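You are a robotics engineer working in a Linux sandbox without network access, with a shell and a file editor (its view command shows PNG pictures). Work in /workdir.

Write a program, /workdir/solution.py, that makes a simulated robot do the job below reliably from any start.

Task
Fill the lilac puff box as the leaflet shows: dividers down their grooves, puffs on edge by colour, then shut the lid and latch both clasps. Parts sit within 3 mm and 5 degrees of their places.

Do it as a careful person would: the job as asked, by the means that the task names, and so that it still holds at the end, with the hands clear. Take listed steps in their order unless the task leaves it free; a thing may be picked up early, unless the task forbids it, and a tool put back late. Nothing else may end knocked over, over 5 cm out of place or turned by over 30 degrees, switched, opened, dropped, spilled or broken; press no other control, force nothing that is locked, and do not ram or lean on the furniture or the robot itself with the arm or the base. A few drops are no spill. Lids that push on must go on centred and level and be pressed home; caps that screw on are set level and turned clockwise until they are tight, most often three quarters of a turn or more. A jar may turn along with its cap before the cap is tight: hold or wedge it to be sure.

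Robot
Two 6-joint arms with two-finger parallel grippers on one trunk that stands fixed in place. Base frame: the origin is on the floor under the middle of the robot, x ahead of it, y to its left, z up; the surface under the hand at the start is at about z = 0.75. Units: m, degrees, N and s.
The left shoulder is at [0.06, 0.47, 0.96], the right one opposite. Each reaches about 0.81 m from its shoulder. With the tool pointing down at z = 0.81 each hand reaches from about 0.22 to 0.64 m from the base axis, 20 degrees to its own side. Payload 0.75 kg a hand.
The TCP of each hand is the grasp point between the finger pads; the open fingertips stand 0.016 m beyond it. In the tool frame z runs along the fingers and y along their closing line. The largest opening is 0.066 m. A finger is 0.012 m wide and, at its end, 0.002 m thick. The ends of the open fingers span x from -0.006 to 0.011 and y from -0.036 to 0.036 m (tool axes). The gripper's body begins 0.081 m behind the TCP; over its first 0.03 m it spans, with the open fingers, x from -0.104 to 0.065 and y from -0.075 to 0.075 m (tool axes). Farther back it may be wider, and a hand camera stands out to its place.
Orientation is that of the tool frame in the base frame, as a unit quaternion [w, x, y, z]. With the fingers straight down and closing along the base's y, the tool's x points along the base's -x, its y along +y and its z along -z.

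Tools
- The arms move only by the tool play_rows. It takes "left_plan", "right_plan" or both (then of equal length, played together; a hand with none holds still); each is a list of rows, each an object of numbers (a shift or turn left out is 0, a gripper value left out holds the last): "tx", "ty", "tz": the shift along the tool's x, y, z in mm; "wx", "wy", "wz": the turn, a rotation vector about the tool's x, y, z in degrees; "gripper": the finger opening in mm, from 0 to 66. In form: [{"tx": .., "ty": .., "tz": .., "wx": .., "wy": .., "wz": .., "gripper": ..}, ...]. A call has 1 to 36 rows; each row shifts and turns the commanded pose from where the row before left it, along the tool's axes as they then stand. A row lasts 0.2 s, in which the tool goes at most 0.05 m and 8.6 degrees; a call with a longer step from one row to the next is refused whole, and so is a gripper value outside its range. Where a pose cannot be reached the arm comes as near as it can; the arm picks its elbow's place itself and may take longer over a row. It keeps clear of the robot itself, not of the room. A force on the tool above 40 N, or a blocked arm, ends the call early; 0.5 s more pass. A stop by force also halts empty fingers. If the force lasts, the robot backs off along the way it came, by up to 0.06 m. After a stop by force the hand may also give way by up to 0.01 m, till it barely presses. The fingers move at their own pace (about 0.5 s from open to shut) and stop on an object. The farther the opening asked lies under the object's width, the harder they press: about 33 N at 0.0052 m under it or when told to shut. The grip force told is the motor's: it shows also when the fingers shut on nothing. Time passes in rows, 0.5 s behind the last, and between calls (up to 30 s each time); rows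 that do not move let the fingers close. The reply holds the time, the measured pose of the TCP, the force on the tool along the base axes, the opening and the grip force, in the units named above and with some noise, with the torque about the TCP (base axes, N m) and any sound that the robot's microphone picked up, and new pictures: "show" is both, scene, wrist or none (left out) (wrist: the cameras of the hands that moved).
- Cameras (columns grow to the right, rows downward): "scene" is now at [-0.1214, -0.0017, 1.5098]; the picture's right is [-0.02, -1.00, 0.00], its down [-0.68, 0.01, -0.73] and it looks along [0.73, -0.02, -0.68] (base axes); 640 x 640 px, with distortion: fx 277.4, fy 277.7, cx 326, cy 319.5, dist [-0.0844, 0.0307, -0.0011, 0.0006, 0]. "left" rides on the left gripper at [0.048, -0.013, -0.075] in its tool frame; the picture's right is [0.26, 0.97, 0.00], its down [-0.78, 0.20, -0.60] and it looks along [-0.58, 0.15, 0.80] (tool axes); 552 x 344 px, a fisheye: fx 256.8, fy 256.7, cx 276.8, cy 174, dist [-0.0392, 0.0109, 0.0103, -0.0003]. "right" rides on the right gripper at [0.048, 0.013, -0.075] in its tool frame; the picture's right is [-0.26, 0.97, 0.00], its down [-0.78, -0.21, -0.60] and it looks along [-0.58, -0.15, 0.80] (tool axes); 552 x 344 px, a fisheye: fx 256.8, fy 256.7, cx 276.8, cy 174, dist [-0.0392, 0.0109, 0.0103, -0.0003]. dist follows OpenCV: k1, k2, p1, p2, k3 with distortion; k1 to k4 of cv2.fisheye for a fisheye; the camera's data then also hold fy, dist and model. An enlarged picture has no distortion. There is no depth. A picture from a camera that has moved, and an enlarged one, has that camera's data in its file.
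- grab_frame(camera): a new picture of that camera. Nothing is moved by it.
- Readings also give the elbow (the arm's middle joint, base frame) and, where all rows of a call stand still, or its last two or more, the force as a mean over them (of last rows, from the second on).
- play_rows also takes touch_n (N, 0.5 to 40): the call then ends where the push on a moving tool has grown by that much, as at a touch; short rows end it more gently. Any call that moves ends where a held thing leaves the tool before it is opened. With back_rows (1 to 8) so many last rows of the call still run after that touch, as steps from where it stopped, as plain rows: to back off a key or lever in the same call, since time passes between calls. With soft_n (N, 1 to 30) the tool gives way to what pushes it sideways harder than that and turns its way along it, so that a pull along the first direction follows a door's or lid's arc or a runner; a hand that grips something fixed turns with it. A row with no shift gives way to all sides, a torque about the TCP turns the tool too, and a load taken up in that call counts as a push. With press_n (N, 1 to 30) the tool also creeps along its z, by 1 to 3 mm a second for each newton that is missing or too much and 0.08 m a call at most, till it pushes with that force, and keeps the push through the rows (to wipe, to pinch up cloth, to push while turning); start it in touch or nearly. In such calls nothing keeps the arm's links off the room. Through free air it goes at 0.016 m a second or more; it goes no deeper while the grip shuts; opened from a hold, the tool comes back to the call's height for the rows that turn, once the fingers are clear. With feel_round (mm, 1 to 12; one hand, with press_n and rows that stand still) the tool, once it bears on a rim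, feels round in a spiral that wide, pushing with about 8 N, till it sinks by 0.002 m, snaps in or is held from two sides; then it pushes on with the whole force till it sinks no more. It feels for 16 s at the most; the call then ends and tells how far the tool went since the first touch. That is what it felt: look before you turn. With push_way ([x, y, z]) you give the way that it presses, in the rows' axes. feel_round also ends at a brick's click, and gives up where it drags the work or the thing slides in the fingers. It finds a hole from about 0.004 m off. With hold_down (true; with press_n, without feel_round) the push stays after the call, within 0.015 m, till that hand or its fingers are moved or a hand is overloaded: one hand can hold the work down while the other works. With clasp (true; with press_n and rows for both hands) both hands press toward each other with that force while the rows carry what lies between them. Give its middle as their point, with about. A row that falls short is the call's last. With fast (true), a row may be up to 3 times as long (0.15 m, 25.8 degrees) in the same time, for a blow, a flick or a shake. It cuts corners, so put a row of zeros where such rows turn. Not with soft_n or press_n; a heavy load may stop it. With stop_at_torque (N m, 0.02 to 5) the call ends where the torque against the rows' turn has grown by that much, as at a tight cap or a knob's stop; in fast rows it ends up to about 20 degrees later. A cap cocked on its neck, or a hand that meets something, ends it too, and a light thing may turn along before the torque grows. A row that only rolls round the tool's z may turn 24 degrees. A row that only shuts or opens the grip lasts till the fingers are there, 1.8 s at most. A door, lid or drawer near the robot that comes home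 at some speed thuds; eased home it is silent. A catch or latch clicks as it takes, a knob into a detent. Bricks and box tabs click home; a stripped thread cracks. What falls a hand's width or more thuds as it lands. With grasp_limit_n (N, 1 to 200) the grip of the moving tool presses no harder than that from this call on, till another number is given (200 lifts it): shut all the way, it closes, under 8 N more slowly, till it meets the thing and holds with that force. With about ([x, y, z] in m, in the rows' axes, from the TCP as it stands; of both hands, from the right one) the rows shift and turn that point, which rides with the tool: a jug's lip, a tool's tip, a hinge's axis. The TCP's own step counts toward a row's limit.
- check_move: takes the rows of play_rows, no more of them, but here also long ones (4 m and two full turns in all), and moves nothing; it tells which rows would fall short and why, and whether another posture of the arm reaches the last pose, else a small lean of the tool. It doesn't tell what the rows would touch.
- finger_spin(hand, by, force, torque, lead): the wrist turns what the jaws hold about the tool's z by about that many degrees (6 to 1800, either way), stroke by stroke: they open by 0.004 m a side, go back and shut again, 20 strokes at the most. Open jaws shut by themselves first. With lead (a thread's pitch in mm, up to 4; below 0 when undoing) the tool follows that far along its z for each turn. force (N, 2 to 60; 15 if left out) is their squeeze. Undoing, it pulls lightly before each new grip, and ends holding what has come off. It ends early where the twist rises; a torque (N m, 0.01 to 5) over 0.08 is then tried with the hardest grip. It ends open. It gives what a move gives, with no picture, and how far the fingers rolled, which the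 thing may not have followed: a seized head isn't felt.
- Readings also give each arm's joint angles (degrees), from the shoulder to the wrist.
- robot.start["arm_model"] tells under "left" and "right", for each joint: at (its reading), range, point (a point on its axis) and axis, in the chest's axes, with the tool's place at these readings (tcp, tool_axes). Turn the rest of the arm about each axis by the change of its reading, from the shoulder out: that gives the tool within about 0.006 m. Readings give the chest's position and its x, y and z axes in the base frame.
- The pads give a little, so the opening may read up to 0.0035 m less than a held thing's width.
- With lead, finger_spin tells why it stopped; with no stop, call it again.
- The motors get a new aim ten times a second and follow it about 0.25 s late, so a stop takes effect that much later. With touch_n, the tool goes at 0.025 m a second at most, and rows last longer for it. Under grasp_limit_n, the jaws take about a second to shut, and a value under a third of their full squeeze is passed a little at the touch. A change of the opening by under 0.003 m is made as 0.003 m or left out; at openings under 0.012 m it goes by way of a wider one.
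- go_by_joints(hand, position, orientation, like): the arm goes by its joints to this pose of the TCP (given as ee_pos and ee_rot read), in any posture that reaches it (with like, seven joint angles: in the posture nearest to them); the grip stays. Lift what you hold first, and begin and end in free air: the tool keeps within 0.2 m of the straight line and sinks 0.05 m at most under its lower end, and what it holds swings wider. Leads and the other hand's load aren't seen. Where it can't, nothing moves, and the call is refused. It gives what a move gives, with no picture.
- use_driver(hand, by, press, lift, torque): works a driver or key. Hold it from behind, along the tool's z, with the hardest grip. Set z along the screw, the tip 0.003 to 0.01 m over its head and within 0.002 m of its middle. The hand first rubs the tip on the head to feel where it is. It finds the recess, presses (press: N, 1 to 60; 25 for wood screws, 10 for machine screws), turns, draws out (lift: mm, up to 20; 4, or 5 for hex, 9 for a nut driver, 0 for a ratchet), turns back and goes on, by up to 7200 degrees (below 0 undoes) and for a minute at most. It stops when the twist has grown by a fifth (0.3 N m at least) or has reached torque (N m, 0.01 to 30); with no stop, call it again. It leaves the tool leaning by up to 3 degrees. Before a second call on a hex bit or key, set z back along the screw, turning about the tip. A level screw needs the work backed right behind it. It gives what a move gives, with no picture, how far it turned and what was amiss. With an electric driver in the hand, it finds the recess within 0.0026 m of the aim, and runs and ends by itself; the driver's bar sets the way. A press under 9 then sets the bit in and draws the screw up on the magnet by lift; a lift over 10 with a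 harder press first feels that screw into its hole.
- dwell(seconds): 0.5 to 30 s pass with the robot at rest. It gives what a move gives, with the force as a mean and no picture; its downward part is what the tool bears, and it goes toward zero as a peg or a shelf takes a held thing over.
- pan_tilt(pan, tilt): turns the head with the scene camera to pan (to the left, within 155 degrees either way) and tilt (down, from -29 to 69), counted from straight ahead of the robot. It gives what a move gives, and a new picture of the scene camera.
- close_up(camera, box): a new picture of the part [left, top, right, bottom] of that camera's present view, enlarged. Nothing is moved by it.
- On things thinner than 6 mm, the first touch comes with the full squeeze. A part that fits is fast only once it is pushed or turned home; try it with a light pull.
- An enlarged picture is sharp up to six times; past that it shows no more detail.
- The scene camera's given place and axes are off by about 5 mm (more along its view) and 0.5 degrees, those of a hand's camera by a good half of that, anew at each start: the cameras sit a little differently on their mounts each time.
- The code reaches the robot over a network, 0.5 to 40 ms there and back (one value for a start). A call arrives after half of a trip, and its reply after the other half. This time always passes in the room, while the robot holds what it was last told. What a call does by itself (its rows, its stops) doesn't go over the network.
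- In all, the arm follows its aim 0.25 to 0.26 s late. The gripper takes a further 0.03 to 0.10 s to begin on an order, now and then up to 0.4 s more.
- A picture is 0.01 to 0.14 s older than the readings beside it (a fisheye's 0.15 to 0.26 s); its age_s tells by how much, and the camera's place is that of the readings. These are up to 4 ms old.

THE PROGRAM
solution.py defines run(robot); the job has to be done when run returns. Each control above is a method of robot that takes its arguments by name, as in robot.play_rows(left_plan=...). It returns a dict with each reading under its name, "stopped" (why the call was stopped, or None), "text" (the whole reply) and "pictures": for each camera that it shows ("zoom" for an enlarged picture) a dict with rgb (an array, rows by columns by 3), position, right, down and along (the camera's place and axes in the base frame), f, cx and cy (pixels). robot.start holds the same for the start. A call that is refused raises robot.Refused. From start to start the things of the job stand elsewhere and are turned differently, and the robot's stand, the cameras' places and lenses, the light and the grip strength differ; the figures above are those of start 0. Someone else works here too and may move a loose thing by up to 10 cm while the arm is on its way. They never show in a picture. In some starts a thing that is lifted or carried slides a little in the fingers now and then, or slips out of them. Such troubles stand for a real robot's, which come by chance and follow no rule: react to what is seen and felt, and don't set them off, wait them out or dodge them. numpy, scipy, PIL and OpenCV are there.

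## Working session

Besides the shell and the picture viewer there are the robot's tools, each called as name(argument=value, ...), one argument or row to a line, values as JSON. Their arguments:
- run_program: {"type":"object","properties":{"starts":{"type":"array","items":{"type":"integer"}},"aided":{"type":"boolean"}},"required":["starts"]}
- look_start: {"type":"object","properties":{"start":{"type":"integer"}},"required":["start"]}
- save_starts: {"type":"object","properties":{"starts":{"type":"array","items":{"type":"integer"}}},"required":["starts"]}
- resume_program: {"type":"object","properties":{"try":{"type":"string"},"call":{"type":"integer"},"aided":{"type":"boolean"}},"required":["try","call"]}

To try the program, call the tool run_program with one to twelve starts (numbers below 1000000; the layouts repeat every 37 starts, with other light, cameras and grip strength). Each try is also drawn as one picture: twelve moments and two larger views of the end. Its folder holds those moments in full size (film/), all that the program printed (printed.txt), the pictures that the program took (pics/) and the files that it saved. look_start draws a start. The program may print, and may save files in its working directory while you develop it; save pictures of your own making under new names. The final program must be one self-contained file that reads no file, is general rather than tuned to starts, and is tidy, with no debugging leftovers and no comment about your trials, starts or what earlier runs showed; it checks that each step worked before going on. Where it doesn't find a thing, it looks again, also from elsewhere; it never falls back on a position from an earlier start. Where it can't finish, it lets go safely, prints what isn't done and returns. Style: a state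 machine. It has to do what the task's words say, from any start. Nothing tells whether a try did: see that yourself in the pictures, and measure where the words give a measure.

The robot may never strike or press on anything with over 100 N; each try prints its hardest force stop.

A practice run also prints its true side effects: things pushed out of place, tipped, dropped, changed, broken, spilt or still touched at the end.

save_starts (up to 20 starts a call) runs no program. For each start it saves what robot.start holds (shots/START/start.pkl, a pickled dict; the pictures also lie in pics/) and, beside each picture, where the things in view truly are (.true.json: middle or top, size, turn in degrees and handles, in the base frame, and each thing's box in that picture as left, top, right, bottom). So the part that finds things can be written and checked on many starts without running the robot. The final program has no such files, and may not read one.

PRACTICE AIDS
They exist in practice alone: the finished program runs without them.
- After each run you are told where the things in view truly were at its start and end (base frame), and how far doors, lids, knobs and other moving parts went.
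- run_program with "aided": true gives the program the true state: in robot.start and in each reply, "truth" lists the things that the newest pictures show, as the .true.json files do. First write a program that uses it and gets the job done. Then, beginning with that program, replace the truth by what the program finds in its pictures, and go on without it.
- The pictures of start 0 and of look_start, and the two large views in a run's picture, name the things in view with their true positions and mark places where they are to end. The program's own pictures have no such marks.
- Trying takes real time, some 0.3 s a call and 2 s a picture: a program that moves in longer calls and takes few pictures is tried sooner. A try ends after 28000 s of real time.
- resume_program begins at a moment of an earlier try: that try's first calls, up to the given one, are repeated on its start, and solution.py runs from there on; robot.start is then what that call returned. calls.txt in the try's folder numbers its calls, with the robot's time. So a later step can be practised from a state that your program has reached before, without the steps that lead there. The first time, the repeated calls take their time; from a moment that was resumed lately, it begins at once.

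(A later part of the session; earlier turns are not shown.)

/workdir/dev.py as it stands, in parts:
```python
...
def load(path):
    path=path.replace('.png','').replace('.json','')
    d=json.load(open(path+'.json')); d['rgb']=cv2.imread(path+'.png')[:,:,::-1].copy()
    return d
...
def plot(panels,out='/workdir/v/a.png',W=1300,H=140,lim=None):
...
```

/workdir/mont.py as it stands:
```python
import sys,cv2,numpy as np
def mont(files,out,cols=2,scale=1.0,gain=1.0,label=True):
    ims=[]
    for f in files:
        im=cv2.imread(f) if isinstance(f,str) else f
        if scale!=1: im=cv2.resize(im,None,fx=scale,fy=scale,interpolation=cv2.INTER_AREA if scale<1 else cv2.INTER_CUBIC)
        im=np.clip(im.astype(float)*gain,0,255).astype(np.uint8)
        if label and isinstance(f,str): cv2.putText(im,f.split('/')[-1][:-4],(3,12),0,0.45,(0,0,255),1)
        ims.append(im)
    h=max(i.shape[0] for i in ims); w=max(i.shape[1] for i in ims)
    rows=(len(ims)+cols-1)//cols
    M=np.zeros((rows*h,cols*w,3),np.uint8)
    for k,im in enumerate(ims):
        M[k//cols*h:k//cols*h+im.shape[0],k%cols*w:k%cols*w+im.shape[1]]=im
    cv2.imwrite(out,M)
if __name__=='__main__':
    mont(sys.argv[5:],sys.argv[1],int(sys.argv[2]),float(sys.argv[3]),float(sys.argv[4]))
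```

```bash
cd /workdir && cat src/arm.py src/dbg.py src/x1.py
```

```text
# ---------------------------------------------------------------- one arm

TIP = shift(0.0038, 0, 0.0164)


class Trouble(Exception):
    """A step did not work out; the text says what was seen."""


def quaternion_pose(position, q):
    return pose(Rot.from_quat([q[1], q[2], q[3], q[0]]).as_matrix(), position)


def nominal_mount(name):
    s = SIDE[name]
    along = unit([-0.5768, 0.1527 * s, 0.8025])
    right = unit([0.2562 * s, 0.9666, 0.0])
    right = unit(right - along * (right @ along))
    return pose(np.column_stack([right, np.cross(along, right), along]), [0.0483, -0.0128 * s, -0.0742])


def jacobian(name, q):
    T = forward(name, q)
    columns = []
    for e in np.eye(6):
        moved = forward(name, q + 1e-6 * e)
        spin = moved[:3, :3] @ T[:3, :3].T
        columns.append(np.r_[moved[:3, 3] - T[:3, 3], spin[2, 1], spin[0, 2], spin[1, 0]] / 1e-6)
    return np.column_stack(columns)


class Arm:
    """Keeps the commanded joints, the friction lag and the camera calibration of one arm."""

    def __init__(self, robot, name):
        self.robot, self.name = robot, name
        self.mount = nominal_mount(name)
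        self.offset = np.zeros(6)
        self.lag_up = np.radians([0.35, 0.45, 0.35, 0.1, 0.1, 0.3])
        self.lag_down = -np.radians([0.35, 0.9, 0.5, 0.1, 0.1, 0.3])
        self.doubt = np.radians([0.3, 0.3, 0.3, 3.0, 3.0, 3.0])
        self.lens = View(robot.start['pictures'][name])
        self.cast = None
        self.read(robot.start)
        self.command = self.q.copy()

    def read(self, reply):
        n = self.name
        self.reply = reply
        self.width = reply[n + '_gripper_width']
        self.force = np.array(reply.get(n + '_mean force', reply[n + '_force']), float)
        q = np.radians(np.array(reply[n + '_joint angles'], float)[[0, 1, 3, 4, 5, 6]])
        q[[0, 3, 5]] *= -SIDE[n]
        turned = quaternion_pose((0, 0, 0), reply[n + '_ee_rot'])

        def misfit(q):
            T = forward(n, q)
            elbow = shoulder(n) + rot('z', np.degrees(q[0])) @ rot('y', np.degrees(q[1])) @ [UPPER_ARM[0], 0, UPPER_ARM[1]]
            return np.r_[T[:3, 3] - reply[n + '_ee_pos'], elbow - reply[n + '_elbow'], 0.05 * to_vec(inv(turned) @ T)[3:]]

        r, J = slopes(misfit, q)
        self.q = q - np.linalg.solve(J.T @ J + 0.06 ** 2 * np.eye(6), J.T @ r)
        self.misfit = misfit(self.q)

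    @property
    def tool(self):
        """Where the tool truly is, as far as the pictures have shown."""
        return forward(self.name, self.q + self.offset)

    def joints_for(self, T):
        q = inverse(self.name, T)
        if q is None or wrist_reach(self.name, T) > 0.602:
            raise Trouble('the %s arm cannot reach %s' % (self.name, T[:3, 3].round(3)))
        return q - self.offset

    def rows_to(self, joints, step, spin=6.0):
        """Rows that lead the command through the given joint angles."""
        rows, q0 = [], self.command
        for q1 in joints:
            n = 1
            while True:
                path = [forward(self.name, q0 + (q1 - q0) * k / n) for k in range(n + 1)]
                moves = np.array([to_vec(inv(a) @ b) for a, b in zip(path, path[1:])])
                excess = max(np.linalg.norm(moves[:, :3], axis=1).max() / step,
                             np.degrees(np.linalg.norm(moves[:, 3:], axis=1).max()) / spin)
                if excess <= 1:
                    break
                n = max(n + 1, int(n * excess))
            for move in moves:
                values = np.r_[1000 * move[:3], np.degrees(move[3:])]
                rows.append(dict(zip(('tx', 'ty', 'tz', 'wx', 'wy', 'wz'), map(float, values))))
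            q0 = q1
        return rows

    def play(self, joints, step=0.03, spin=6.0, rest=2, **options):
        rows = self.rows_to(joints, step, spin) + [{'tx': 0.0}] * rest
        for k in range(0, len(rows), 36):
            reply = self.robot.play_rows(**{self.name + '_plan': rows[k:k + 36]}, **options)
            self.read(reply)
            if reply['stopped']:
                self.command = self.q.copy()
                return reply['stopped']
        self.command = joints[-1].copy()
        return None

    def with_lag(self, goal, start):
        """The command that leaves each joint at its goal in spite of friction."""
        share = np.clip((goal - start) / np.radians(0.06), -1, 1)
        return goal + (self.lag_up + self.lag_down) / 2 + share * (self.lag_up - self.lag_down) / 2

    def learn_lag(self, before, goal):
        lag, moved = self.command - self.q, self.q - before
        asked = goal - before
        up = (asked > np.radians(0.06)) & (moved > -np.radians(0.03))
        down = (asked < -np.radians(0.06)) & (moved < np.radians(0.03))
        self.lag_up = np.where(up, self.lag_up + 0.7 * (lag - self.lag_up), self.lag_up)
        self.lag_down = np.where(down, self.lag_down + 0.7 * (lag - self.lag_down), self.lag_down)

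    def travel(self, *poses):
        """A quick move through free air."""
        joints = [self.joints_for(T) for T in poses]
        joints[-1] = self.with_lag(joints[-1], joints[-2] if len(joints) > 1 else self.q)
        return self.play(joints, 0.04, 8.0)

    def glide(self, goal, step=0.01, **options):
        """A straight move that allows for the joints' friction."""
        start, before = self.tool, self.q.copy()
        way = to_vec(inv(start) @ goal)
        count = int(np.ceil(max(np.linalg.norm(way[:3]) / 0.02, np.linalg.norm(way[3:]) / 0.1, 1e-3)))
        path = [before] + [self.joints_for(start @ from_vec(way * k / count)) for k in range(1, count + 1)]
        joints = [self.with_lag(path[1], before) - path[1] + before]
        joints += [self.with_lag(b, a) for a, b in zip(path, path[1:])]
        stopped = self.play(joints, step, 4.0, **options)
        if not stopped and count == 1:
            self.learn_lag(before, path[-1])
        return stopped

    def off_by(self, goal):
        way = to_vec(inv(self.tool) @ goal)
        return float(np.hypot(np.linalg.norm(way[:3]), 0.04 * np.linalg.norm(way[3:])))

    def settle(self, goal, within=0.0006, tries=3):
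        for _ in range(tries):
            if self.off_by(goal) < within:
                return
            self.glide(goal)

    def grip(self, opening, **options):
        rows = [{'gripper': 1000.0 * opening}]
        self.read(self.robot.play_rows(**{self.name + '_plan': rows}, **options))

    def picture(self, half=0.95, down=-0.55, right=0.0):
        """An undistorted picture round a direction of the hand's camera."""
        ends = self.lens.pixels([[right - half, down, 1], [right + half, down, 1]])
        row = np.clip(ends[:, 1].mean(), 8, self.lens.h - 8)
        box = [max(ends[0, 0], 0), row - 6, min(ends[1, 0], self.lens.w), row + 6]
        reply = self.robot.close_up(camera=self.name, box=[int(round(v)) for v in box])
        return View(reply['pictures']['zoom'], self.cast)

    def calibrate(self, view):
        """Finds the camera's place on the hand from the fingertips' outline."""
        def edges(view, T, reach):
            return find_steps(view, -view.grey, T, finger_lines(inv(T)[:3, 3], self.width), reach, 0.08)

        nominal = nominal_mount(self.name)
        fit = Fit(view, edges, lambda x: inv(nominal @ from_vec(x)), np.repeat([0.003, 0.005], 3), 24)
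        if fit.share > 0.7:
            self.mount = inv(fit.T)
        return fit.share > 0.7

    def locate(self, thing, view, spread=(0.003, 0.003, 0.01), wide=False):
        """Fits a thing on the table and this arm's joint errors to a picture; tells whether it fitted."""
        def place(x):
            return inv(forward(self.name, self.q + self.offset + x[:6]) @ self.mount) @ thing.pose @ planar(x[6:])

        sigma = np.r_[self.doubt, spread]
        start = search(view, thing, place, sigma, 4000)[0] if wide else None
        self.fit = fit = Fit(view, thing.edges, place, sigma, np.ceil((0.13 if wide else 0.08) * view.f[0]), start)
        fit.blur = fit.doubt(lambda x: (inv(place(x)) @ inv(self.mount) @ TIP)[:3, 3])
        if fit.share < 0.45 or fit.count < 30:
            return False
        if self.cast is None:
            self.cast = view.white
        self.offset = self.offset + fit.x[:6]
        self.doubt = np.radians([0.15, 0.15, 0.15, 0.5, 0.5, 0.5])
        thing.pose = thing.pose @ planar(fit.x[6:])
        return True

    def inspect(self, part, view):
        """Fits the pose of the held part to a picture; tells whether it fitted."""
        self.fit = fit = Fit(view, part.edges, lambda x: inv(self.mount) @ self.held @ from_vec(x), part.play,
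                             np.ceil(0.04 * view.f[0]))
        if fit.share < 0.5 or fit.count < 15:
            return False
        self.held = self.held @ from_vec(fit.x)
        return True

import pickle
np.set_printoptions(precision=2,suppress=True,linewidth=200)
LOG=[]
def hand_at(T,tilt): return T@turn('y',-tilt)@DOWN@inv(TIP)
def fmt(T): v=to_vec(T);return '%s %s'%((v[:3]*1000).round(1),np.degrees(v[3:]).round(1))
def note(tag,a,th,v,ok=None):
    f=a.fit
    print(len(LOG),tag,'ok' if ok else 'NO','s %.2f n %d b %.2f'%(f.share,f.count,f.blur*1000),'moved',fmt(inv(f.place(0*f.x))@f.T),'tip',fmt(inv(th.pose)@a.tool@TIP@DOWN))
    im=np.clip(v.rgb[:,:,::-1]*(190/v.white.max()),0,255).astype(np.uint8).copy()
    for p,k in zip(v.pixels(apply(f.T,f.found[:,:3])),f.met):
        if abs(p).max()<3000: cv2.circle(im,(int(p[0]*16),int(p[1]*16)),14,(0,160,0) if k else (0,0,255),-1,cv2.LINE_AA,4)
    cv2.imwrite('d%03d.png'%len(LOG),im)
    LOG.append(dict(tag=tag,arm=a.name,rgb=v.rgb,cast=v.cast,f=v.f,c=v.c,T=f.T,tool=a.tool,mount=a.mount,pose=th.pose,q=a.q,offset=a.offset,width=a.width))
def see(tag,a,th,half=0.95,down=-0.55,**k):
    v=a.picture(half,down);ok=a.locate(th,v,**k);note(tag,a,th,v,ok);return v
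def insp(a,part,v,frame):
    ok=a.inspect(part,v);f=a.fit
    print('    held','ok' if ok else 'NO','s %.2f n %d'%(f.share,f.count),fmt(a.held@DOWN),'at',fmt(inv(frame)@a.tool@a.held))
    fn='d%03d.png'%(len(LOG)-1);im=cv2.imread(fn);LOG[-1]['held']=a.held
    for p,k in zip(v.pixels(apply(f.T,f.found[:,:3])),f.met):
        if abs(p).max()<3000: cv2.circle(im,(int(p[0]*16),int(p[1]*16)),14,(255,100,0) if k else (0,140,255),-1,cv2.LINE_AA,4)
    cv2.imwrite(fn,im);return ok
def setup(robot):
    L=Arm(robot,'left');R=Arm(robot,'right')
    for a in (L,R):
        print(a.calibrate(a.lens),fmt(inv(nominal_mount(a.name))@a.mount))
        a.travel(shift(0.25,0.55*SIDE[a.name],1.02)@DOWN)
    v=View(robot.pan_tilt(pan=0,tilt=52)['pictures']['scene'])
    uv=v.project([[x,y,0.78] for x in (0.2,0.75) for y in (-0.55,0.62)])
    lo,hi=np.clip(uv.min(0),0,639),np.clip(uv.max(0),0,639)
    v=View(robot.close_up(camera='scene',box=[int(k) for k in (*lo,*hi)])['pictures']['zoom'])
    T=Box(),Rack(),Tray()
    for t in T: t.pose=find_on_table(v,t)
    return (L,R)+T
import builtins,sys
OUT=[]
def print(*a):
    OUT.append(' '.join(map(str,a)));open('out.txt','a').write(OUT[-1]+'\n')
def run(robot):
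    try: main(robot)
    finally: pickle.dump(LOG,open('log.pkl','wb'));print(('.'*99+'\n')*0)

def main(robot):
    L,R,box,rack,tray=setup(robot)
    L.travel(hand_at(rack.pose@shift(0.02,0,0.2),0))
    see('rack high',L,rack,1.0,-0.3,spread=(0.012,0.012,0.02),wide=True)
    L.travel(hand_at(box.pose@shift(0.0,0.03,0.24),10))
    see('box high',L,box,1.0,-0.3,spread=(0.012,0.012,0.02),wide=True)
    dv=Divider()
    for k,g,tilt,dxs in ((4,4,20,(0,)),(3,3,10,(1.0,0)),(2,2,10,(-1.0,0)),(1,1,0,(1.8,-1.8,0)),(0,0,0,(0,))):
        D=lambda:rack.pose@shift(*rack.slots[k])
        L.grip(0.016)
        L.travel(hand_at(D()@shift(z=0.1),tilt),hand_at(D()@shift(z=0.05),tilt))
        see('rack near',L,rack)
        L.glide(hand_at(D()@shift(z=0.009),tilt));L.settle(hand_at(D()@shift(z=0.009),tilt))
        L.grip(0.0)
        see('rack gripped',L,rack)
        L.held=inv(L.tool)@D();print('held',fmt(L.held@DOWN),L.width)
        rack.full.discard(k)
        L.glide(shift(z=0.07)@L.tool)
        F=lambda:box.pose@shift(0,GROOVES[g],0.029)
        G=lambda z,x=0:F()@shift(x/1000,0,z)@inv(L.held)
        L.travel(G(0.085))
        insp(L,dv,see('box high',L,box),F())
        for dx in dxs:
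            for it in range(2):
                L.settle(G(0.061,dx),0.0004)
                insp(L,dv,see('hover %s'%dx,L,box,0.7),F())
            L.glide(G(0.050,dx),0.005);print(L.force,L.width)
            insp(L,dv,see('in',L,box,0.7),F())
            if dx: L.glide(G(0.064,dx))
        for z in (0.025,0.004):
            print(L.glide(G(z),0.008),L.force,L.width)
            insp(L,dv,see('deep',L,box),F())
        L.grip(0.012)
        L.glide(shift(z=0.06)@L.tool)
        see('after',L,box)
    L.travel(shift(0.25,0.5,1.0)@DOWN)
    R.travel(hand_at(tray.pose@shift(0.0,0,0.25),0))
    see('tray high',R,tray,1.0,-0.3,spread=(0.012,0.012,0.02),wide=True)
    R.travel(hand_at(box.pose@shift(0.0,-0.08,0.24),10))
    see('box high',R,box,1.0,-0.3,wide=True)
    pickle.dump((L.__dict__|{'robot':0,'reply':0,'fit':0,'lens':0},R.__dict__|{'robot':0,'reply':0,'fit':0,'lens':0},box.pose,rack.pose,tray.pose),open('state.pkl','wb'))
```

```bash
cd /workdir && cat src/track.py
```

```text
# ---------------------------------------------------------------- fitting line models to pictures

RANDOM = np.random.default_rng(0)


def sample(image, uv, border=np.nan):
    uv = np.asarray(uv, np.float32)
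    flat = uv.reshape(uv.shape[0], -1, 2)
    out = cv2.remap(image, flat[..., 0], flat[..., 1], cv2.INTER_LINEAR,
                    borderMode=cv2.BORDER_CONSTANT, borderValue=(border,) * 4)
    return out.reshape(uv.shape[:-1] + image.shape[2:])


def line_points(a, b, spacing):
    """Points along a straight piece, each with the piece's direction."""
    a, b = np.asarray(a, float), np.asarray(b, float)
    n = max(1, int(round(np.linalg.norm(b - a) / spacing)))
    s = (np.arange(n)[:, None] + 0.5) / n
    return np.hstack([a + s * (b - a), np.tile(unit(b - a), (n, 1))])


def profiles(view, image, points, tangents, reach, step=0.5, along=2.0):
    """Picture values across model lines (camera frame): pixels, normals, offsets, values."""
    uv = view.pixels(points)
    t = unit(view.pixels(points + 1e-4 * tangents) - uv + 1e-9)
    n = np.column_stack([-t[:, 1], t[:, 0]])
    offsets = np.arange(-reach, reach + step / 2, step)
    grid = uv[:, None] + offsets[None, :, None] * n[:, None]
    values = np.mean([sample(image, grid + s * along * t[:, None]) for s in (-1, -0.5, 0, 0.5, 1)], 0)
    return uv, n, offsets, values


def window_mean(values, offsets, low, high):
    """Means of each profile over [offset + low, offset + high]; low and high are per profile."""
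    step = offsets[1] - offsets[0]
    bad = np.isnan(values)
    stack = np.dstack([np.cumsum(np.where(bad, 0, values), 1), np.cumsum(bad, 1)]).astype(np.float32)
    rows = np.arange(len(values))[:, None] + np.zeros(len(offsets))

    def at(d):
        return sample(stack, np.dstack([np.arange(len(offsets)) - 0.5 + d[:, None] / step, rows]))

    total = at(high) - at(low)
    return np.where(total[..., 1] < 0.01, total[..., 0] * step / (high - low)[:, None], np.nan)


def find_ridges(view, image, T, lines, width, reach, faint):
    """How well a bright line shows at each distance from the model's lines."""
    points, tangents = apply(T, lines[:, :3]), lines[:, 3:6] @ T[:3, :3].T
    w = np.clip(width * view.f[0] / np.maximum(points[:, 2], 0.02), 1.5, 30)
    side = np.maximum(w / 2, 1.5)
    uv, n, offsets, values = profiles(view, image, points, tangents, np.ceil(reach + w.max() + 3))
    middle = window_mean(values, offsets, -w / 2, w / 2)
    before = window_mean(values, offsets, -w / 2 - side, -w / 2)
    after = window_mean(values, offsets, w / 2, w / 2 + side)
    score = np.sqrt(np.clip(middle - before, 0, None) * np.clip(middle - after, 0, None))
    return evidence(lines, uv, n, score[:, np.abs(offsets) <= reach] / faint)


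def find_steps(view, image, T, lines, reach, faint):
    """How much the value rises toward the side that columns 6 to 8 name; of colours, how much they differ."""
    points, tangents = apply(T, lines[:, :3]), lines[:, 3:6] @ T[:3, :3].T
    uv, n, offsets, values = profiles(view, image, points, tangents, np.ceil(reach + 5))
    w = np.full(len(points), 2.0)
    rises = [window_mean(v, offsets, 0 * w, w) - window_mean(v, offsets, -w, 0 * w)
             for v in np.atleast_3d(values).transpose(2, 0, 1)]
    if image.ndim == 3:
        score = np.linalg.norm(rises, axis=0)
    else:
        inward = view.pixels(points + 1e-4 * lines[:, 6:9] @ T[:3, :3].T) - uv
        score = rises[0] * np.sign(np.sum(inward * n, 1))[:, None]
    return evidence(lines, uv, n, score[:, np.abs(offsets) <= reach] / faint)


def evidence(lines, uv, n, score):
    """A row for each model point in view: the point, its pixel, its normal, then scores by half pixels."""
    rows = np.column_stack([lines[:, :3], uv, n, np.clip(np.nan_to_num(score), 0, None)])
    return rows[np.isfinite(score[:, score.shape[1] // 2])]


def best_peaks(rows):
    """A row for each model point: the point, the pixel of its best peak, the normal, a weight."""
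    score = rows[:, 7:]
    offsets = (np.arange(score.shape[1]) - score.shape[1] // 2) / 2
    inner = score[:, 1:-1]
    peak = (inner >= score[:, :-2]) & (inner > score[:, 2:])
    k = np.argmax(peak * inner * (1 - 0.3 * (offsets[1:-1] / offsets[-1]) ** 2), 1) + 1
    i = np.arange(len(score))
    a, b, c = score[i, k - 1], score[i, k], score[i, k + 1]
    found = peak[i, k - 1] & (b > 1)
    place = found * (offsets[k] + 0.25 * (a - c) / np.minimum(a - 2 * b + c, -1e-9))
    return np.column_stack([rows[:, :3], rows[:, 3:5] + place[:, None] * rows[:, 5:7], rows[:, 5:7],
                            found * np.clip(b / 4, 0, 1)])


def misses(view, T, found):
    return np.sum((view.pixels(apply(T, found[:, :3])) - found[:, 3:5]) * found[:, 5:7], 1)


def slopes(function, x):
    value = function(x)
    return value, np.stack([(function(x + 1e-6 * e) - value) / 1e-6 for e in np.eye(len(x))], -1)


def draw_steps(J, sigma, spread, count):
    """Random steps, the first of them zero, that move a model's pixels by about spread."""
    cover = np.linalg.inv(J.T @ J * (3 / len(J) / spread ** 2) + np.diag(1 / sigma ** 2))
    steps = RANDOM.normal(size=(count, len(sigma))) @ np.linalg.cholesky(cover).T
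    steps[0] = 0
    return steps


class Fit:
    """Fits numbers x, known to within sigma, so that a model at place(x) meets its edges in a view."""

    def __init__(self, view, edges, place, sigma, reach, start=None):
        self.view, self.edges, self.place, self.sigma = view, edges, place, sigma
        self.x = np.zeros(len(sigma)) if start is None else start
        while reach > 4:
            self.scan(reach)
            reach = np.ceil(reach / 2.5)
        for reach in (4, 3, 2.5):
            self.refine(reach)
        self.T = place(self.x)
        self.met = (np.abs(misses(view, self.T, self.found)) < 1.0) & (self.found[:, 7] > 0)
        self.count = int(self.met.sum())
        self.share = self.count / max(len(self.found), 1)

    def scan(self, reach):
        """Draws ever closer rounds of trials that gather the most edge strength."""
        rows = self.edges(self.view, self.place(self.x), reach)
        if len(rows) < 6:
            return
        J = slopes(lambda x: misses(self.view, self.place(x), rows), self.x)[1]
        strength = np.clip(rows[:, 7:] / 4, 0, 1).astype(np.float32)
        middle, step = strength.shape[1] // 2, np.zeros(len(self.x))
        for spread in reach * np.array([0.5, 0.5, 0.3, 0.2, 0.1, 0.05]):
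            scores = cv2.GaussianBlur(strength, (0, 0), 0.5 + spread / 3, sigmaY=1e-3)
            scores[:, [0, -1]] = 0
            trials = step + draw_steps(J, self.sigma, spread, 1500)
            at = np.clip(np.rint(2 * trials @ J.T).astype(int) + middle, 0, 2 * middle)
            gathered = scores[np.arange(len(J)), at].sum(1)
            step = trials[np.argmax(gathered - 0.3 * np.sum(((self.x + trials) / self.sigma) ** 2, 1))]
        self.x = self.x + step

    def refine(self, reach):
        self.found = found = best_peaks(self.edges(self.view, self.place(self.x), reach))
        prior = 1 / (2 * self.sigma) ** 2
        for _ in range(3):
            r, J = slopes(lambda x: misses(self.view, self.place(x), found), self.x)
            w = found[:, 7] / (1 + (r / (reach / 2.5)) ** 2) ** 2
            self.cover = np.linalg.inv(J.T @ (J * w[:, None]) + np.diag(prior))
            self.x = self.x - self.cover @ (J.T @ (w * r) + prior * self.x)

    def doubt(self, function):
        """The largest standard error of a point that depends on the fitted numbers."""
        J = slopes(function, self.x)[1]
        return float(np.sqrt(np.linalg.eigvalsh(J @ self.cover @ J.T).max()))


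def search(view, thing, place, sigma, count):
    """Draws trials of numbers x for the best cover of a thing's colour patch: x and a score up to 1."""
    colouring = np.nan_to_num(thing.colouring(view) - 0.5).astype(np.float32)
    x = np.zeros(len(sigma))
    for spread in (60, 30, 15, 8, 4):
        points, signs = thing.patch(inv(place(x))[:3, 3])
        uv, J = slopes(lambda x: view.pixels(apply(place(x), points)), x)
        near = np.all(np.abs(uv - [view.w / 2, view.h / 2]) < 0.6 * view.w, 1) & (apply(place(x), points)[:, 2] > 0.03)
        if near.sum() < 10:
            return x, 0.0
        steps = draw_steps(J[near].reshape(-1, len(x)), sigma, spread, count)
        blurred = cv2.GaussianBlur(colouring, (0, 0), 1 + spread / 15)
        scores = sample(blurred, uv[near] + np.tensordot(steps, J[near], (1, 2)), 0.0) @ signs[near]
        x = x + steps[np.argmax(scores - 0.001 * np.sum(((x + steps) / sigma) ** 2, 1))]
    return x, scores.max()
```

```bash
cd /workdir && cat src/things.py
```

```text
# ---------------------------------------------------------------- the things, in their own frames

TABLE = 0.75
GROOVES = [0.088, 0.044, 0.0, -0.044, -0.088]
PUFF_RADIUS = 0.027
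PUFF_TINTS = {'brown': (0.40, -0.21), 'purple': (0.28, 0.64), 'pink': (0.73, 0.23),
              'yellow': (0.20, -1.27), 'green': (-0.60, -0.44), 'blue': (-0.50, 0.30)}
HINGE = shift(0.053, 0, 0.0582)


def edge_points(a, b, inward, spacing):
    side = line_points(a, b, spacing)
    return np.hstack([side, np.tile(inward, (len(side), 1))])


def frame_lines(half_x, half_y, z, gap, spacing):
    """The four straight sides of a level rectangle, with inward directions."""
    sides = [((s * half_x, gap - half_y, z), (s * half_x, half_y - gap, z), (-s, 0, 0)) for s in (-1, 1)]
    sides += [((gap - half_x, s * half_y, z), (half_x - gap, s * half_y, z), (0, -s, 0)) for s in (-1, 1)]
    return np.vstack([edge_points(*side, spacing) for side in sides])


def moved_lines(T, lines):
    return np.hstack([apply(T, lines[:, :3])] + [lines[:, k:k + 3] @ T[:3, :3].T for k in range(3, lines.shape[1], 3)])


def lid_pose(angle):
    return HINGE @ turn('y', angle) @ inv(HINGE)


def stepped_outline(eye, steps):
    """The outline of a stack of slabs; steps are (half x, half y, z) of their edges."""
    lines = []
    for axis, s in ((0, -1), (0, 1), (1, -1), (1, 1)):
        step = max(steps, key=lambda e: (e[axis] - s * eye[axis]) / (eye[2] - e[2]))
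        a, b, inward = np.array(step, float), np.array(step, float), np.zeros(3)
        a[axis] = b[axis] = s * step[axis]
        b[1 - axis] -= 0.004
        a[1 - axis] = -b[1 - axis]
        inward[axis] = -s
        lines.append(edge_points(a, b, inward, 0.006))
    return np.vstack(lines)


def band_lines(eye, centre, count=48):
    """The part of a puff's dark band that faces the eye; the puff's axis is y."""
    a = np.linspace(0, 2 * np.pi, count, endpoint=False)
    out = np.column_stack([np.cos(a), 0 * a, np.sin(a)])
    points = centre + PUFF_RADIUS * out
    lines = np.hstack([points, np.column_stack([-np.sin(a), 0 * a, np.cos(a)])])
    return lines[np.sum(unit(eye - points) * out, 1) > 0.4]


PUFF_SHAPE = (0.0222, 0.0045, 0.008)


def puff_outline(eye, count=56):
    """Points, directions and inward normals of a puff's outline as the eye sees it."""
    flat, round_, half = PUFF_SHAPE
    sight = unit(-eye)
    u = unit(np.cross(sight, [1e-3, 1, 0]))
    a = np.linspace(0, 2 * np.pi, 720, endpoint=False)[:, None]
    across = np.cos(a) * u + np.sin(a) * np.cross(sight, u)
    n = across
    for _ in range(4):
        stretched = n * [round_, half, round_]
        points = flat * unit(n * [1, 0, 1] + 1e-9) + unit(stretched) * [round_, half, round_]
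        size = np.sum(points * across, 1) / (np.linalg.norm(eye) + points @ sight)
        n = unit(across - size[:, None] * sight)
    seen = (points - eye) / ((points - eye) @ sight)[:, None]
    run = np.r_[0, np.cumsum(np.linalg.norm(np.diff(seen, axis=0), axis=1))]
    at = np.linspace(0, run[-1], count, endpoint=False)
    points, n = (np.column_stack([np.interp(at, run, c) for c in v.T]) for v in (points, n))
    return np.hstack([points, unit(np.cross(n, points - eye)), -n])


class Divider:
    name = 'divider'
    play = np.r_[0.002, 0.0003, 0.0015, np.radians([0.5, 1.5, 0.4])]
    half = np.array([0.0465, 0.00115, 0.027])

    def edges(self, view, T, reach):
        eye, (x, y, z) = inv(T)[:3, 3], self.half
        s = np.sign(eye[1])
        sides = [((0.005 - x, d, z), (x - 0.005, d, z), 0.003) for d in (-y, y)]
        sides += [((0.002 - x, s * y, -z), (x - 0.002, s * y, -z), 0.003)]
        for end in (-x, x):
            sides.append(((end, s * y, 0.002 - z), (end, s * y, z - 0.005), 0.002))
            if eye[0] / end > 1.1:
                sides.append(((end, -s * y, 0.002 - z), (end, -s * y, z - 0.005), 0.002))
                sides.append(((end, -y / 3, -z), (end, y / 3, -z), 0.0002))
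        lines = np.vstack([line_points(*side) for side in sides])
        return find_steps(view, np.dstack([3 * view.tint, view.shade]), T, lines, reach, 0.04)


class Puff:
    play = np.r_[0.002, 0.001, 0.002, np.radians([2.0, 0.01, 2.0])]

    def __init__(self, colour):
        self.colour, self.name = colour, colour + ' puff'

    def likeness(self, view):
        return -np.minimum(np.linalg.norm(view.tint - np.float32(PUFF_TINTS[self.colour]), axis=2), 0.8)

    def edges(self, view, T, reach):
        eye = inv(T)[:3, 3]
        outline = find_steps(view, self.likeness(view), T, puff_outline(eye), reach, 0.04)
        band = find_ridges(view, -view.shade, T, band_lines(eye, np.zeros(3), 72), 0.003, reach, 0.08)
        return np.vstack([outline, band])


def patch_of(outline, margin):
    """Points just inside and just outside an outline, with their signs."""
    points = [outline[::3, :3] + d * margin * outline[::3, 6:9] for d in (1, 3, -1, -3)]
    return np.vstack(points), np.repeat([1, 1, -1, -1], len(points[0])) / (2 * len(points[0]))


def finger_lines(eye, opening):
    """The outline of both fingertips in the tool frame, with inward directions."""
    lines = []
    for s in (-1, 1):
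        y = s * (opening / 2 - 0.00013)
        near, far = np.array([0.0088, y + s * 0.0017, 0.0164]), np.array([-0.0012, y, 0.0164])
        pieces = [(near, near + 0.026 * np.array([0.189, s * 0.459, -1]), (-1, 0, 0))]
        if s * (y - eye[1]) > 0.004:
            pieces += [(far, far + 0.026 * np.array([-0.354, s * 0.097, -1]), (0, s, 0)),
                       (far + [0.001, 0, 0], far + [0.009, 0, 0], (0, s, 0))]
        lines += [edge_points(a, b, inward, np.linalg.norm(b - a) / 12)[1:] for a, b, inward in pieces]
    return np.vstack(lines)


class Box:
    name = 'box'
    turns = range(-75, 76, 15)

    def __init__(self):
        self.pose, self.lid = None, 180.0
        rim, lid_rim = frame_lines(0.0489, 0.13315, 0.0565, 0.007, 0.004), frame_lines(0.0489, 0.1332, 0.06015, 0.007, 0.007)
        self.rim, self.lid_rim = (lines[self.plain(lines)] for lines in (rim, lid_rim))
        self.ribs = np.vstack([line_points((x, y + d, 0.005), (x, y + d, 0.045), 0.007)
                               for x in (-0.0446, 0.0446) for y in GROOVES for d in (-0.003, 0.003)])

    @staticmethod
    def plain(lines):
        """Which points of a rim are clear of the catches and the hinges."""
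        x, y = lines[:, 0], np.abs(lines[:, 1])
        catch = (x < -0.048) & (np.abs(y - 0.075) < 0.016)
        hinge = (x > 0.048) & ((y < 0.012) | (np.abs(y - 0.096) < 0.012))
        return ~catch & ~hinge

    def colouring(self, view):
        return np.clip(view.lilac / 0.09, 0, 1) * (np.abs(view.tint[..., 0] - 0.05) < 0.15)

    def patch(self, eye):
        body = stepped_outline(eye, [(0.05, 0.134, 0.0), (0.05, 0.134, 0.058)])
        if self.lid > 150:
            lid = stepped_outline(eye - [0.106, 0, 0], [(0.05, 0.134, 0.047), (0.05, 0.134, 0.058)])
            body = np.vstack([body[body[:, 6] >= 0], moved_lines(shift(0.106), lid[lid[:, 6] <= 0])])
        return patch_of(body, 0.006)

    def edges(self, view, T, reach):
        eye = inv(T)[:3, 3]
        outside = np.sum((eye - self.rim[:, :3]) * -self.rim[:, 6:9], 1)
        grazing = np.abs(outside) < 0.25 * (eye[2] - 0.0565)
        lines = np.vstack([self.rim[~grazing], moved_lines(lid_pose(self.lid), self.lid_rim)])
        found = [find_ridges(view, view.lilac, T, lines, 0.0035, reach, 0.015)]
        if grazing.any():
            clean = self.rim[grazing]
            clean[:, 6:9] *= np.where(outside[grazing] > 0, -1, 1)[:, None]
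            clean[:, :3] -= 0.00183 * clean[:, 6:9]
            found.append(find_steps(view, view.lilac, T, clean, reach, 0.012))
        sight = np.abs(eye - self.ribs[:, :3])
        ribs = self.ribs[(sight[:, 1] < 0.7 * sight[:, 0]) & (sight[:, 0] > 0.3 * sight[:, 2])]
        if len(ribs) and view.f[0] / np.linalg.norm(eye) > 1200:
            found.append(find_ridges(view, view.lilac, T, ribs, 0.0018, reach, 0.012))
        return np.vstack(found)


class Stand:
    """A stepped wooden plate with slots."""
    turns = range(-75, 91, 15)

    def __init__(self):
        self.pose, self.full = None, set(range(len(self.slots)))

    def colouring(self, view):
        strength = np.linalg.norm(view.tint, axis=2)
        return np.clip(np.maximum(view.wood / 0.25, strength / 0.2 - 1.5), 0, 1)

    def patch(self, eye):
        return patch_of(stepped_outline(eye, self.steps), 0.005)

    def edges(self, view, T, reach):
        plate = find_steps(view, view.wood, T, stepped_outline(inv(T)[:3, 3], self.steps), reach, 0.05)
        return np.vstack([plate, self.contents(view, T, reach)]) if self.full else plate


class Rack(Stand):
    name = 'rack'
    steps = [(0.0695, 0.1093, 0.0), (0.0695, 0.1093, 0.008), (0.0595, 0.098, 0.02)]
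    slots = [np.array([0.0, y, 0.035]) for y in (0.076, 0.038, 0.0, -0.038, -0.076)]

    def contents(self, view, T, reach):
        tops = [line_points(self.slots[k] + [-0.042, 0, 0.027], self.slots[k] + [0.042, 0, 0.027], 0.006)
                for k in self.full]
        return find_ridges(view, view.shade, T, np.vstack(tops), 0.002, reach, 0.06)


class Tray(Stand):
    name = 'tray'
    steps = [(0.1215, 0.1092, 0.0), (0.1215, 0.1092, 0.008), (0.1115, 0.099, 0.02)]
    slots = [np.array([x, y, 0.035]) for x in (-0.08, 0.0, 0.08) for y in (0.078, 0.026, -0.026, -0.078)]

    def contents(self, view, T, reach):
        bands = np.vstack([band_lines(inv(T)[:3, 3], self.slots[k], 36) for k in self.full])
        return find_ridges(view, -view.shade, T, bands[bands[:, 2] > 0.025], 0.003, reach, 0.08)


def planar(x):
    return flat_pose(x[0], x[1], 0, np.degrees(x[2]))


def find_on_table(view, thing):
    """The thing's pose on the table from a picture of the head camera, or None."""
    xs, ys = np.arange(0.1, 0.8, 0.01), np.arange(-0.7, 0.7, 0.01)
    grid = np.dstack(np.meshgrid(xs, ys, indexing='ij') + (np.full((len(xs), len(ys)), TABLE + 0.02),))
    amount = cv2.GaussianBlur(np.nan_to_num(sample(thing.colouring(view), view.project(grid))), (0, 0), 5)
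    trials = []
    for _ in range(3):
        centre = grid[np.unravel_index(amount.argmax(), amount.shape)]
        amount[np.linalg.norm(grid - centre, axis=2) < 0.17] = 0
        for yaw in thing.turns:
            seed = flat_pose(centre[0], centre[1], TABLE, yaw)
            x, score = search(view, thing, lambda x: inv(view.T) @ seed @ planar(x), np.array([0.04, 0.03, 0.1]), 500)
            trials.append((score, seed @ planar(x)))
    best = None
    for score, seed in sorted(trials, key=lambda t: -t[0])[:4]:
        fit = Fit(view, thing.edges, lambda x: inv(view.T) @ seed @ planar(x) @ shift(z=x[3]),
                  np.array([0.01, 0.01, 0.05, 0.002]), 8)
        if score > 0.45 and fit.share > 0.2 and (best is None or fit.count > best[0]):
            best = fit.count, seed @ planar(fit.x)
```

```bash
cd /workdir && cat src/x2.py t8.py lib.py dev.py; ls runs; ls runs/012*; head -c 1500 runs/012*/calls.txt
```

```text
def main(robot):
    L=Arm(robot,'left');R=Arm(robot,'right');rng=np.random.default_rng(1)
    def both(goals,step):
        plans={};q0={}
        for a,g in zip((L,R),goals):
            plans[a.name+'_plan']=a.rows_to([g],step,8)+[{'tx':0.}]*2;a.command=g;q0[a.name]=a.q
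        m=max(map(len,plans.values()))
        for p in plans.values(): p+=[{'tx':0.}]*(m-len(p))
        r=robot.play_rows(**plans)
        for a in (L,R):
            a.read(r);LOG.append((a.name,step,a.command.copy(),a.q.copy(),q0[a.name],a.force,np.array(r[a.name+'_ft_torque'])))
    for k in range(16):
        Ts=[]
        for a in (L,R):
            while True:
                r=rng.uniform(0.28,0.68);az=np.radians(rng.uniform(-65,-5))*SIDE[a.name]
                p=shoulder(a.name)+[r*np.cos(az),r*np.sin(az),rng.uniform(-0.06,0.02)]
                T=pose(p=p)@turn('z',rng.uniform(-25,25))@turn('y',-rng.uniform(0,30))@DOWN
                if wrist_reach(a.name,T)<0.575 and p[1]*SIDE[a.name]>(0.0 if (k%2==0)==(a is L) else 0.27) and p[0]<0.52 and inverse(a.name,T) is not None: break
            Ts.append(T)
        both([a.joints_for(T) for a,T in zip((L,R),Ts)],0.04)
        g0=[a.command.copy() for a in (L,R)]
        for i in range(5):
            d=np.radians(rng.uniform(1.0,1.6,6))*(rng.choice([-1,1],6) if i%2==0 else -np.sign(d))
            both([g+d for g in g0],0.01)
from lib import *
def load_of(n,q):
    def h(q):
        T=forward(n,q);e=UPPER_ARM[1]*np.cos(q[1])-UPPER_ARM[0]*np.sin(q[1])
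        return np.array([0.6*e+0.6*(T[2,3]-HAND*T[2,2])+0.4*T[2,3]])
    return -slopes(h,q)[1][0]
for d in sorted(glob.glob('runs/012_*')):
  G=pickle.load(open(d+'/log.pkl','rb'))
  for n in SIDE:
    D=[g for g in G if g[0]==n];c,q,q0=(np.degrees([g[i] for g in D]) for i in (2,3,4));st=np.array([g[1] for g in D]);g=np.array([load_of(n,x[3]) for x in D])
    o=''
    for j in range(6):
        m=abs(q-q0)[:,j]>0.4;s=np.sign(q-q0)[m,j];y=(c-q)[m,j];gg=g[m,j]-[0,0.65,0.3,0,0,0][j]
        A=np.c_[s*0+1,s,gg,s*gg] if j in(1,2) else np.c_[s*0+1,s]
        x=np.linalg.lstsq(A,y,rcond=None)[0];r=y-A@x;o+=' %s %.2f'%(x,r.std())
        if j==1: o+=' fast %.2f'%np.mean((r*s)[st[m]>0.02])
    print(d[-3:],n[0],o)
print(g.mean(0),g.std(0))
from dev import *
for f in('geo','track','things','arm'):exec(open(f'/workdir/src/{f}.py').read())
from mont import mont
np.set_printoptions(precision=2)
def logview(e,cast=None):
    return View(dict(rgb=e['rgb'],right=[1,0,0],down=[0,1,0],along=[0,0,1],position=[0,0,0],f=e['f'][0],cx=e['c'][0],cy=e['c'][1]),e.get('cast',cast))
def fmt(T): v=to_vec(T);return '%s %s'%((v[:3]*1000).round(1),np.degrees(v[3:]).round(1))
def fake(e):
    a=Arm.__new__(Arm);a.name=e['arm'];a.q=e['q'];a.offset=e['offset'];a.mount=e['mount'];a.cast=e.get('cast');a.doubt=np.radians([.15]*3+[.5]*3);a.width=e['width'];return a
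import json,cv2,numpy as np,sys,glob,pickle
sys.path.insert(0,'/workdir/src')
np.set_printoptions(precision=4,suppress=True,linewidth=200)
def load(path):
    path=path.replace('.png','').replace('.json','')
    d=json.load(open(path+'.json')); d['rgb']=cv2.imread(path+'.png')[:,:,::-1].copy()
    return d
def crop(path,x0,y0,x1,y1,s,grid=20,gain=1.0):
    im=cv2.imread(path) if isinstance(path,str) else path
    im=cv2.resize(im[y0:y1,x0:x1],None,fx=s,fy=s,interpolation=cv2.INTER_CUBIC)
    im=np.clip(im*float(gain),0,255).astype(np.uint8)
    if grid:
        for x in range((x0//grid+1)*grid,x1,grid):
            cv2.line(im,(int((x-x0+.5)*s),0),(int((x-x0+.5)*s),6),(0,0,255),1);cv2.putText(im,str(x),(int((x-x0)*s)-10,16),0,0.35,(0,0,255),1)
        for y in range((y0//grid+1)*grid,y1,grid):
            cv2.line(im,(0,int((y-y0+.5)*s)),(6,int((y-y0+.5)*s)),(0,0,255),1);cv2.putText(im,str(y),(8,int((y-y0)*s)+4),0,0.35,(0,0,255),1)
    return im
def rectify(v,T,origin,ex,ey,xr,yr,s,gain=1.0,img=None,tick=5):
    """T: object in camera. ex/ey unit axes in the object frame, ranges in mm; ey points up in the output"""
    xs=np.arange(xr[0],xr[1],1/s);ys=np.arange(yr[1],yr[0],-1/s)
    P=(np.array(origin)+xs[None,:,None]*np.array(ex)+ys[:,None,None]*np.array(ey))/1000
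    uv=v.pixels(P@T[:3,:3].T+T[:3,3]).astype(np.float32)
    o=cv2.remap(v.rgb[:,:,::-1].copy() if img is None else img,uv[...,0],uv[...,1],cv2.INTER_CUBIC).astype(float)
    if gain!=1: m=o.mean((0,1));o=(o-m)*gain+m
    o=np.clip(o,0,255).astype(np.uint8)
    for x in range(int(np.ceil(xr[0]/tick))*tick,int(xr[1]),tick):
        u=int((x-xr[0])*s);cv2.line(o,(u,0),(u,8),(0,0,255),1);cv2.putText(o,str(x),(u-8,20),0,.35,(0,0,255))
    for y in range(int(np.ceil(yr[0]/tick))*tick,int(yr[1]),tick):
        u=int((yr[1]-y)*s);cv2.line(o,(0,u),(8,u),(0,0,255),1);cv2.putText(o,str(y),(10,u+4),0,.35,(0,0,255))
    return o
def draw(v,T,found,gain=1.3,s=1):
    import builtins
    im=np.clip(v.rgb[:,:,::-1]*gain,0,255).astype(np.uint8).copy()
    if s!=1: im=cv2.resize(im,None,fx=s,fy=s,interpolation=cv2.INTER_CUBIC)
    P=v.pixels(found[:,:3]@T[:3,:3].T+T[:3,3])
    ok=(abs(np.sum((P-found[:,3:5])*found[:,5:7],1))<1)&(found[:,7]>0) if found.shape[1]==8 else np.ones(len(P),bool)
    for p,k in zip((P+.5)*s-.5,ok):
        if abs(p).max()<3000: cv2.circle(im,(int(p[0]*16),int(p[1]*16)),14,(0,160,0) if k else (0,0,255),-1,cv2.LINE_AA,4)
    return im
def plot(panels,out='/workdir/v/a.png',W=1300,H=140,lim=None):
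    ims=[]
    for i,series in enumerate(panels):
        im=np.full((H,W,3),255,np.uint8);al=np.concatenate([np.asarray(s,float) for s in series]);lo,hi=lim or (np.nanmin(al),np.nanmax(al));hi+=1e-9
        Y=lambda y:int(H-8-(y-lo)/(hi-lo)*(H-16));st=10**np.floor(np.log10((hi-lo)/1.5));st*=1 if (hi-lo)/st<7 else 2
        for y in np.arange(np.ceil(lo/st)*st,hi,st): cv2.line(im,(35,Y(y)),(W,Y(y)),(215,215,215));cv2.putText(im,'%.3g'%round(y,6),(0,Y(y)+4),0,.35,(0,0,0))
        for s,c in zip(series,((255,0,0),(0,0,255),(0,150,0),(0,0,0))):
            p=np.array([[40+k*(W-50)/max(len(s)-1,1),Y(y)] for k,y in enumerate(s)]).astype(int);cv2.polylines(im,[p],False,c,1,cv2.LINE_AA)
            for x in p: cv2.circle(im,tuple(map(int,x)),2,c,-1)
        im[-1]=0;ims.append(im)
    cv2.imwrite(out,np.vstack(ims))
003_start0
004_start0
005_start0
006_start0
007_start0
008_start1
008_start12
008_start14
008_start17
008_start2
008_start20
008_start26
008_start6
009_start0
010_start0
011_start0
012_start0
012_start40
012_start81
runs/012_start0:
calls.txt
film
film.png
log.pkl
out.txt
pics
printed.txt
solution.py

runs/012_start40:
calls.txt
film
film.png
log.pkl
out.txt
pics
printed.txt
solution.py

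runs/012_start81:
calls.txt
film
film.png
log.pkl
out.txt
pics
printed.txt
solution.py
==> runs/012_start0/calls.txt <==
1 3.0 s play_rows
2 4.3 s play_rows
3 5.8 s play_rows
4 7.3 s play_rows
5 8.9 s play_rows
6 10.2 s play_rows
7 12.1 s play_rows
8 13.4 s play_rows
9 15.2 s play_rows
10 16.7 s play_rows
11 18.2 s play_rows
12 19.6 s play_rows
13 22.3 s play_rows
14 23.6 s play_rows
15 25.1 s play_rows
16 26.9 s play_rows
17 28.8 s play_rows
18 30.3 s play_rows
19 33.3 s play_rows
20 34.8 s play_rows
21 36.7 s play_rows
22 38.0 s play_rows
23 39.8 s play_rows
24 41.5 s play_rows
25 44.6 s play_rows
26 46.0 s play_rows
27 47.7 s play_rows
28 49.0 s play_rows
29 51.1 s play_rows
30 52.9 s play_rows
31 55.6 s play_rows
32 57.1 s play_rows
33 59.2 s play_rows
34 61.0 s play_rows
35 62.7 s play_rows
36 64.0 s play_rows
37 66.4 s play_rows
38 67.9 s play_rows
39 69.8 s play_rows
40 71.5 s play_rows
41 73.1 s play_rows
42 74.6 s play_rows
43 77.1 s play_rows
44 78.6 s play_rows
45 80.4 s play_rows
46 81.5 s play_rows
47 83.4 s play_rows
48 85.0 s play_rows
49 86.5 s play_rows
50 87.8 s play_rows
51 89.1 s play_rows
52 90.7 s play_rows
53 92.6 s play_rows
54 94.1 s play_rows
55 96.0 s play_rows
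56 97.4 s play_rows
57 99.3 s play_rows
58 101.0 s play_rows
59 102.9 s play_rows
60 104.7 s play_rows
61 107.2 s play_rows
62 108.7 s play_rows
63 110.6 s play_rows
64 112.4 s play_rows
65 114.3 s play_rows
66 115.4 s play_rows
67 118.3 s play_rows
68 119.7 s play_rows
69 121.2 s play_rows
70 122.7 s play_rows
71 124.7 s play_rows
72 126.2 s play_rows
73 129.3 s play_rows
74 130.8 s play_rows
75 132.9 s play_r
==> runs/012_start40/calls.txt <==
1 2.8 s play_rows
2 4.1 s play_rows
3 5.6 s play_rows
4 7.2 s play_rows
5 8.7 s play_rows
6 10.0 s play_rows
7 12.0 s play_rows
8 13.3 s play_rows
9 15.0 s play_rows
10 16.6 s play_rows
11 18.1 s play_rows
12 19.4 s play_rows
13 22.2 s play_rows
14 23.5 s play_rows
15 25.0 s play_rows
16 26.8 s play_rows
17 28.7 s play_rows
18 30.2 s play_rows
19 33.2 s play_rows
20 34.7 s play_rows
21 36.6 s play_rows
22 38.0 s play_rows
23 39.7 s play_rows
24 41.4 s play_rows
25 44.6 s play_rows
26 45.9 s play_rows
27 47.6 s play_rows
28 49.0 s play_rows
29 51.1 s play_rows
30 52.9 s play_rows
31 55.6 s play_rows
32 57.1 s play_rows
33 59.2 s play_rows
34 61.0 s play_rows
35 62.7 s play_rows
36 64.0 s play_rows
37 66.4 s play_rows
38 67.9 s play_rows
39 69.9 s play_rows
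40 71.6 s play_rows
41 73.1 s play_rows
42 74.7 s play_rows
43 77.2 s play_rows
44 78.7 s play_rows
45 80.5 s play_rows
46 81.6 s play_rows
47 83.5 s play_rows
48 85.1 s play_rows
49 86.6 s play_rows
50 87.9 s play_rows
51 89.3 s play_rows
52 90.8 s play_rows
53 92.7 s play_rows
54 94.3 s play_rows
55 96.2 s play_rows
56 97.5 s play_rows
57 99.5 s play_rows
58 101.2 s play_rows
59 103.1 s play_rows
60 104.9 s play_rows
61 107.4 s play_rows
62 108.9 s play_rows
63 110.9 s play_rows
64 112.6 s play_rows
65 114.5 s play_rows
66 115.7 s play_rows
67 118.6 s play_rows
68 119.9 s play_rows
69 121.5 s play_rows
70 123.0 s play_rows
71 124.9 s play_rows
72 126.5 s play_rows
73 129.6 s play_rows
74 131.1 s play_rows
75 133.3 s play_r
==> runs/012_start81/calls.txt <==
1 3.0 s play_rows
2 4.3 s play_rows
3 5.8 s play_rows
4 7.3 s play_rows
5 8.8 s play_rows
6 10.2 s play_rows
7 12.1 s play_rows
8 13.4 s play_rows
9 15.1 s play_rows
10 16.6 s play_rows
11 18.2 s play_rows
12 19.5 s play_rows
13 22.2 s play_rows
14 23.5 s play_rows
15 25.0 s play_rows
16 26.8 s play_rows
17 28.7 s play_rows
18 30.2 s play_rows
19 33.1 s play_rows
20 34.6 s play_rows
21 36.6 s play_rows
22 37.9 s play_rows
23 39.6 s play_rows
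24 41.4 s play_rows
25 44.5 s play_rows
26 45.8 s play_rows
27 47.6 s play_rows
28 48.9 s play_rows
29 51.0 s play_rows
30 52.7 s play_rows
31 55.5 s play_rows
32 57.0 s play_rows
33 59.1 s play_rows
34 60.8 s play_rows
35 62.5 s play_rows
36 63.8 s play_rows
37 66.2 s play_rows
38 67.7 s play_rows
39 69.6 s play_rows
40 71.3 s play_rows
41 72.8 s play_rows
42 74.3 s play_rows
43 76.9 s play_rows
44 78.4 s play_rows
45 80.1 s play_rows
46 81.2 s play_rows
47 83.2 s play_rows
48 84.7 s play_rows
49 86.2 s play_rows
50 87.5 s play_rows
51 88.8 s play_rows
52 90.3 s play_rows
53 92.3 s play_rows
54 93.8 s play_rows
55 95.7 s play_rows
56 97.0 s play_rows
57 99.0 s play_rows
58 100.7 s play_rows
59 102.6 s play_rows
60 104.3 s play_rows
61 106.8 s play_rows
62 108.4 s play_rows
63 110.3 s play_rows
64 112.0 s play_rows
65 113.9 s play_rows
66 115.0 s play_rows
67 117.9 s play_rows
68 119.3 s play_rows
69 120.8 s play_rows
70 122.3 s play_rows
71 124.2 s play_rows
72 125.7 s play_rows
73 128.9 s play_rows
74 130.4 s play_rows
75 132.5 s play_r
```

```bash
cd /workdir && cat > t9.py <<'E'
from lib import *
G=pickle.load(open('runs/012_start0/log.pkl','rb'))
for n in ['left']:
    D=[g for g in G if g[0]==n];c,q,q0=(np.degrees([g[i] for g in D]) for i in (2,3,4))
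    plot([[(c-q)[:,j], 0.3*np.sign(q-q0)[:,j]] for j in range(6)],W=1400,H=150)
E
python t9.py
```

```text
(no output)
```

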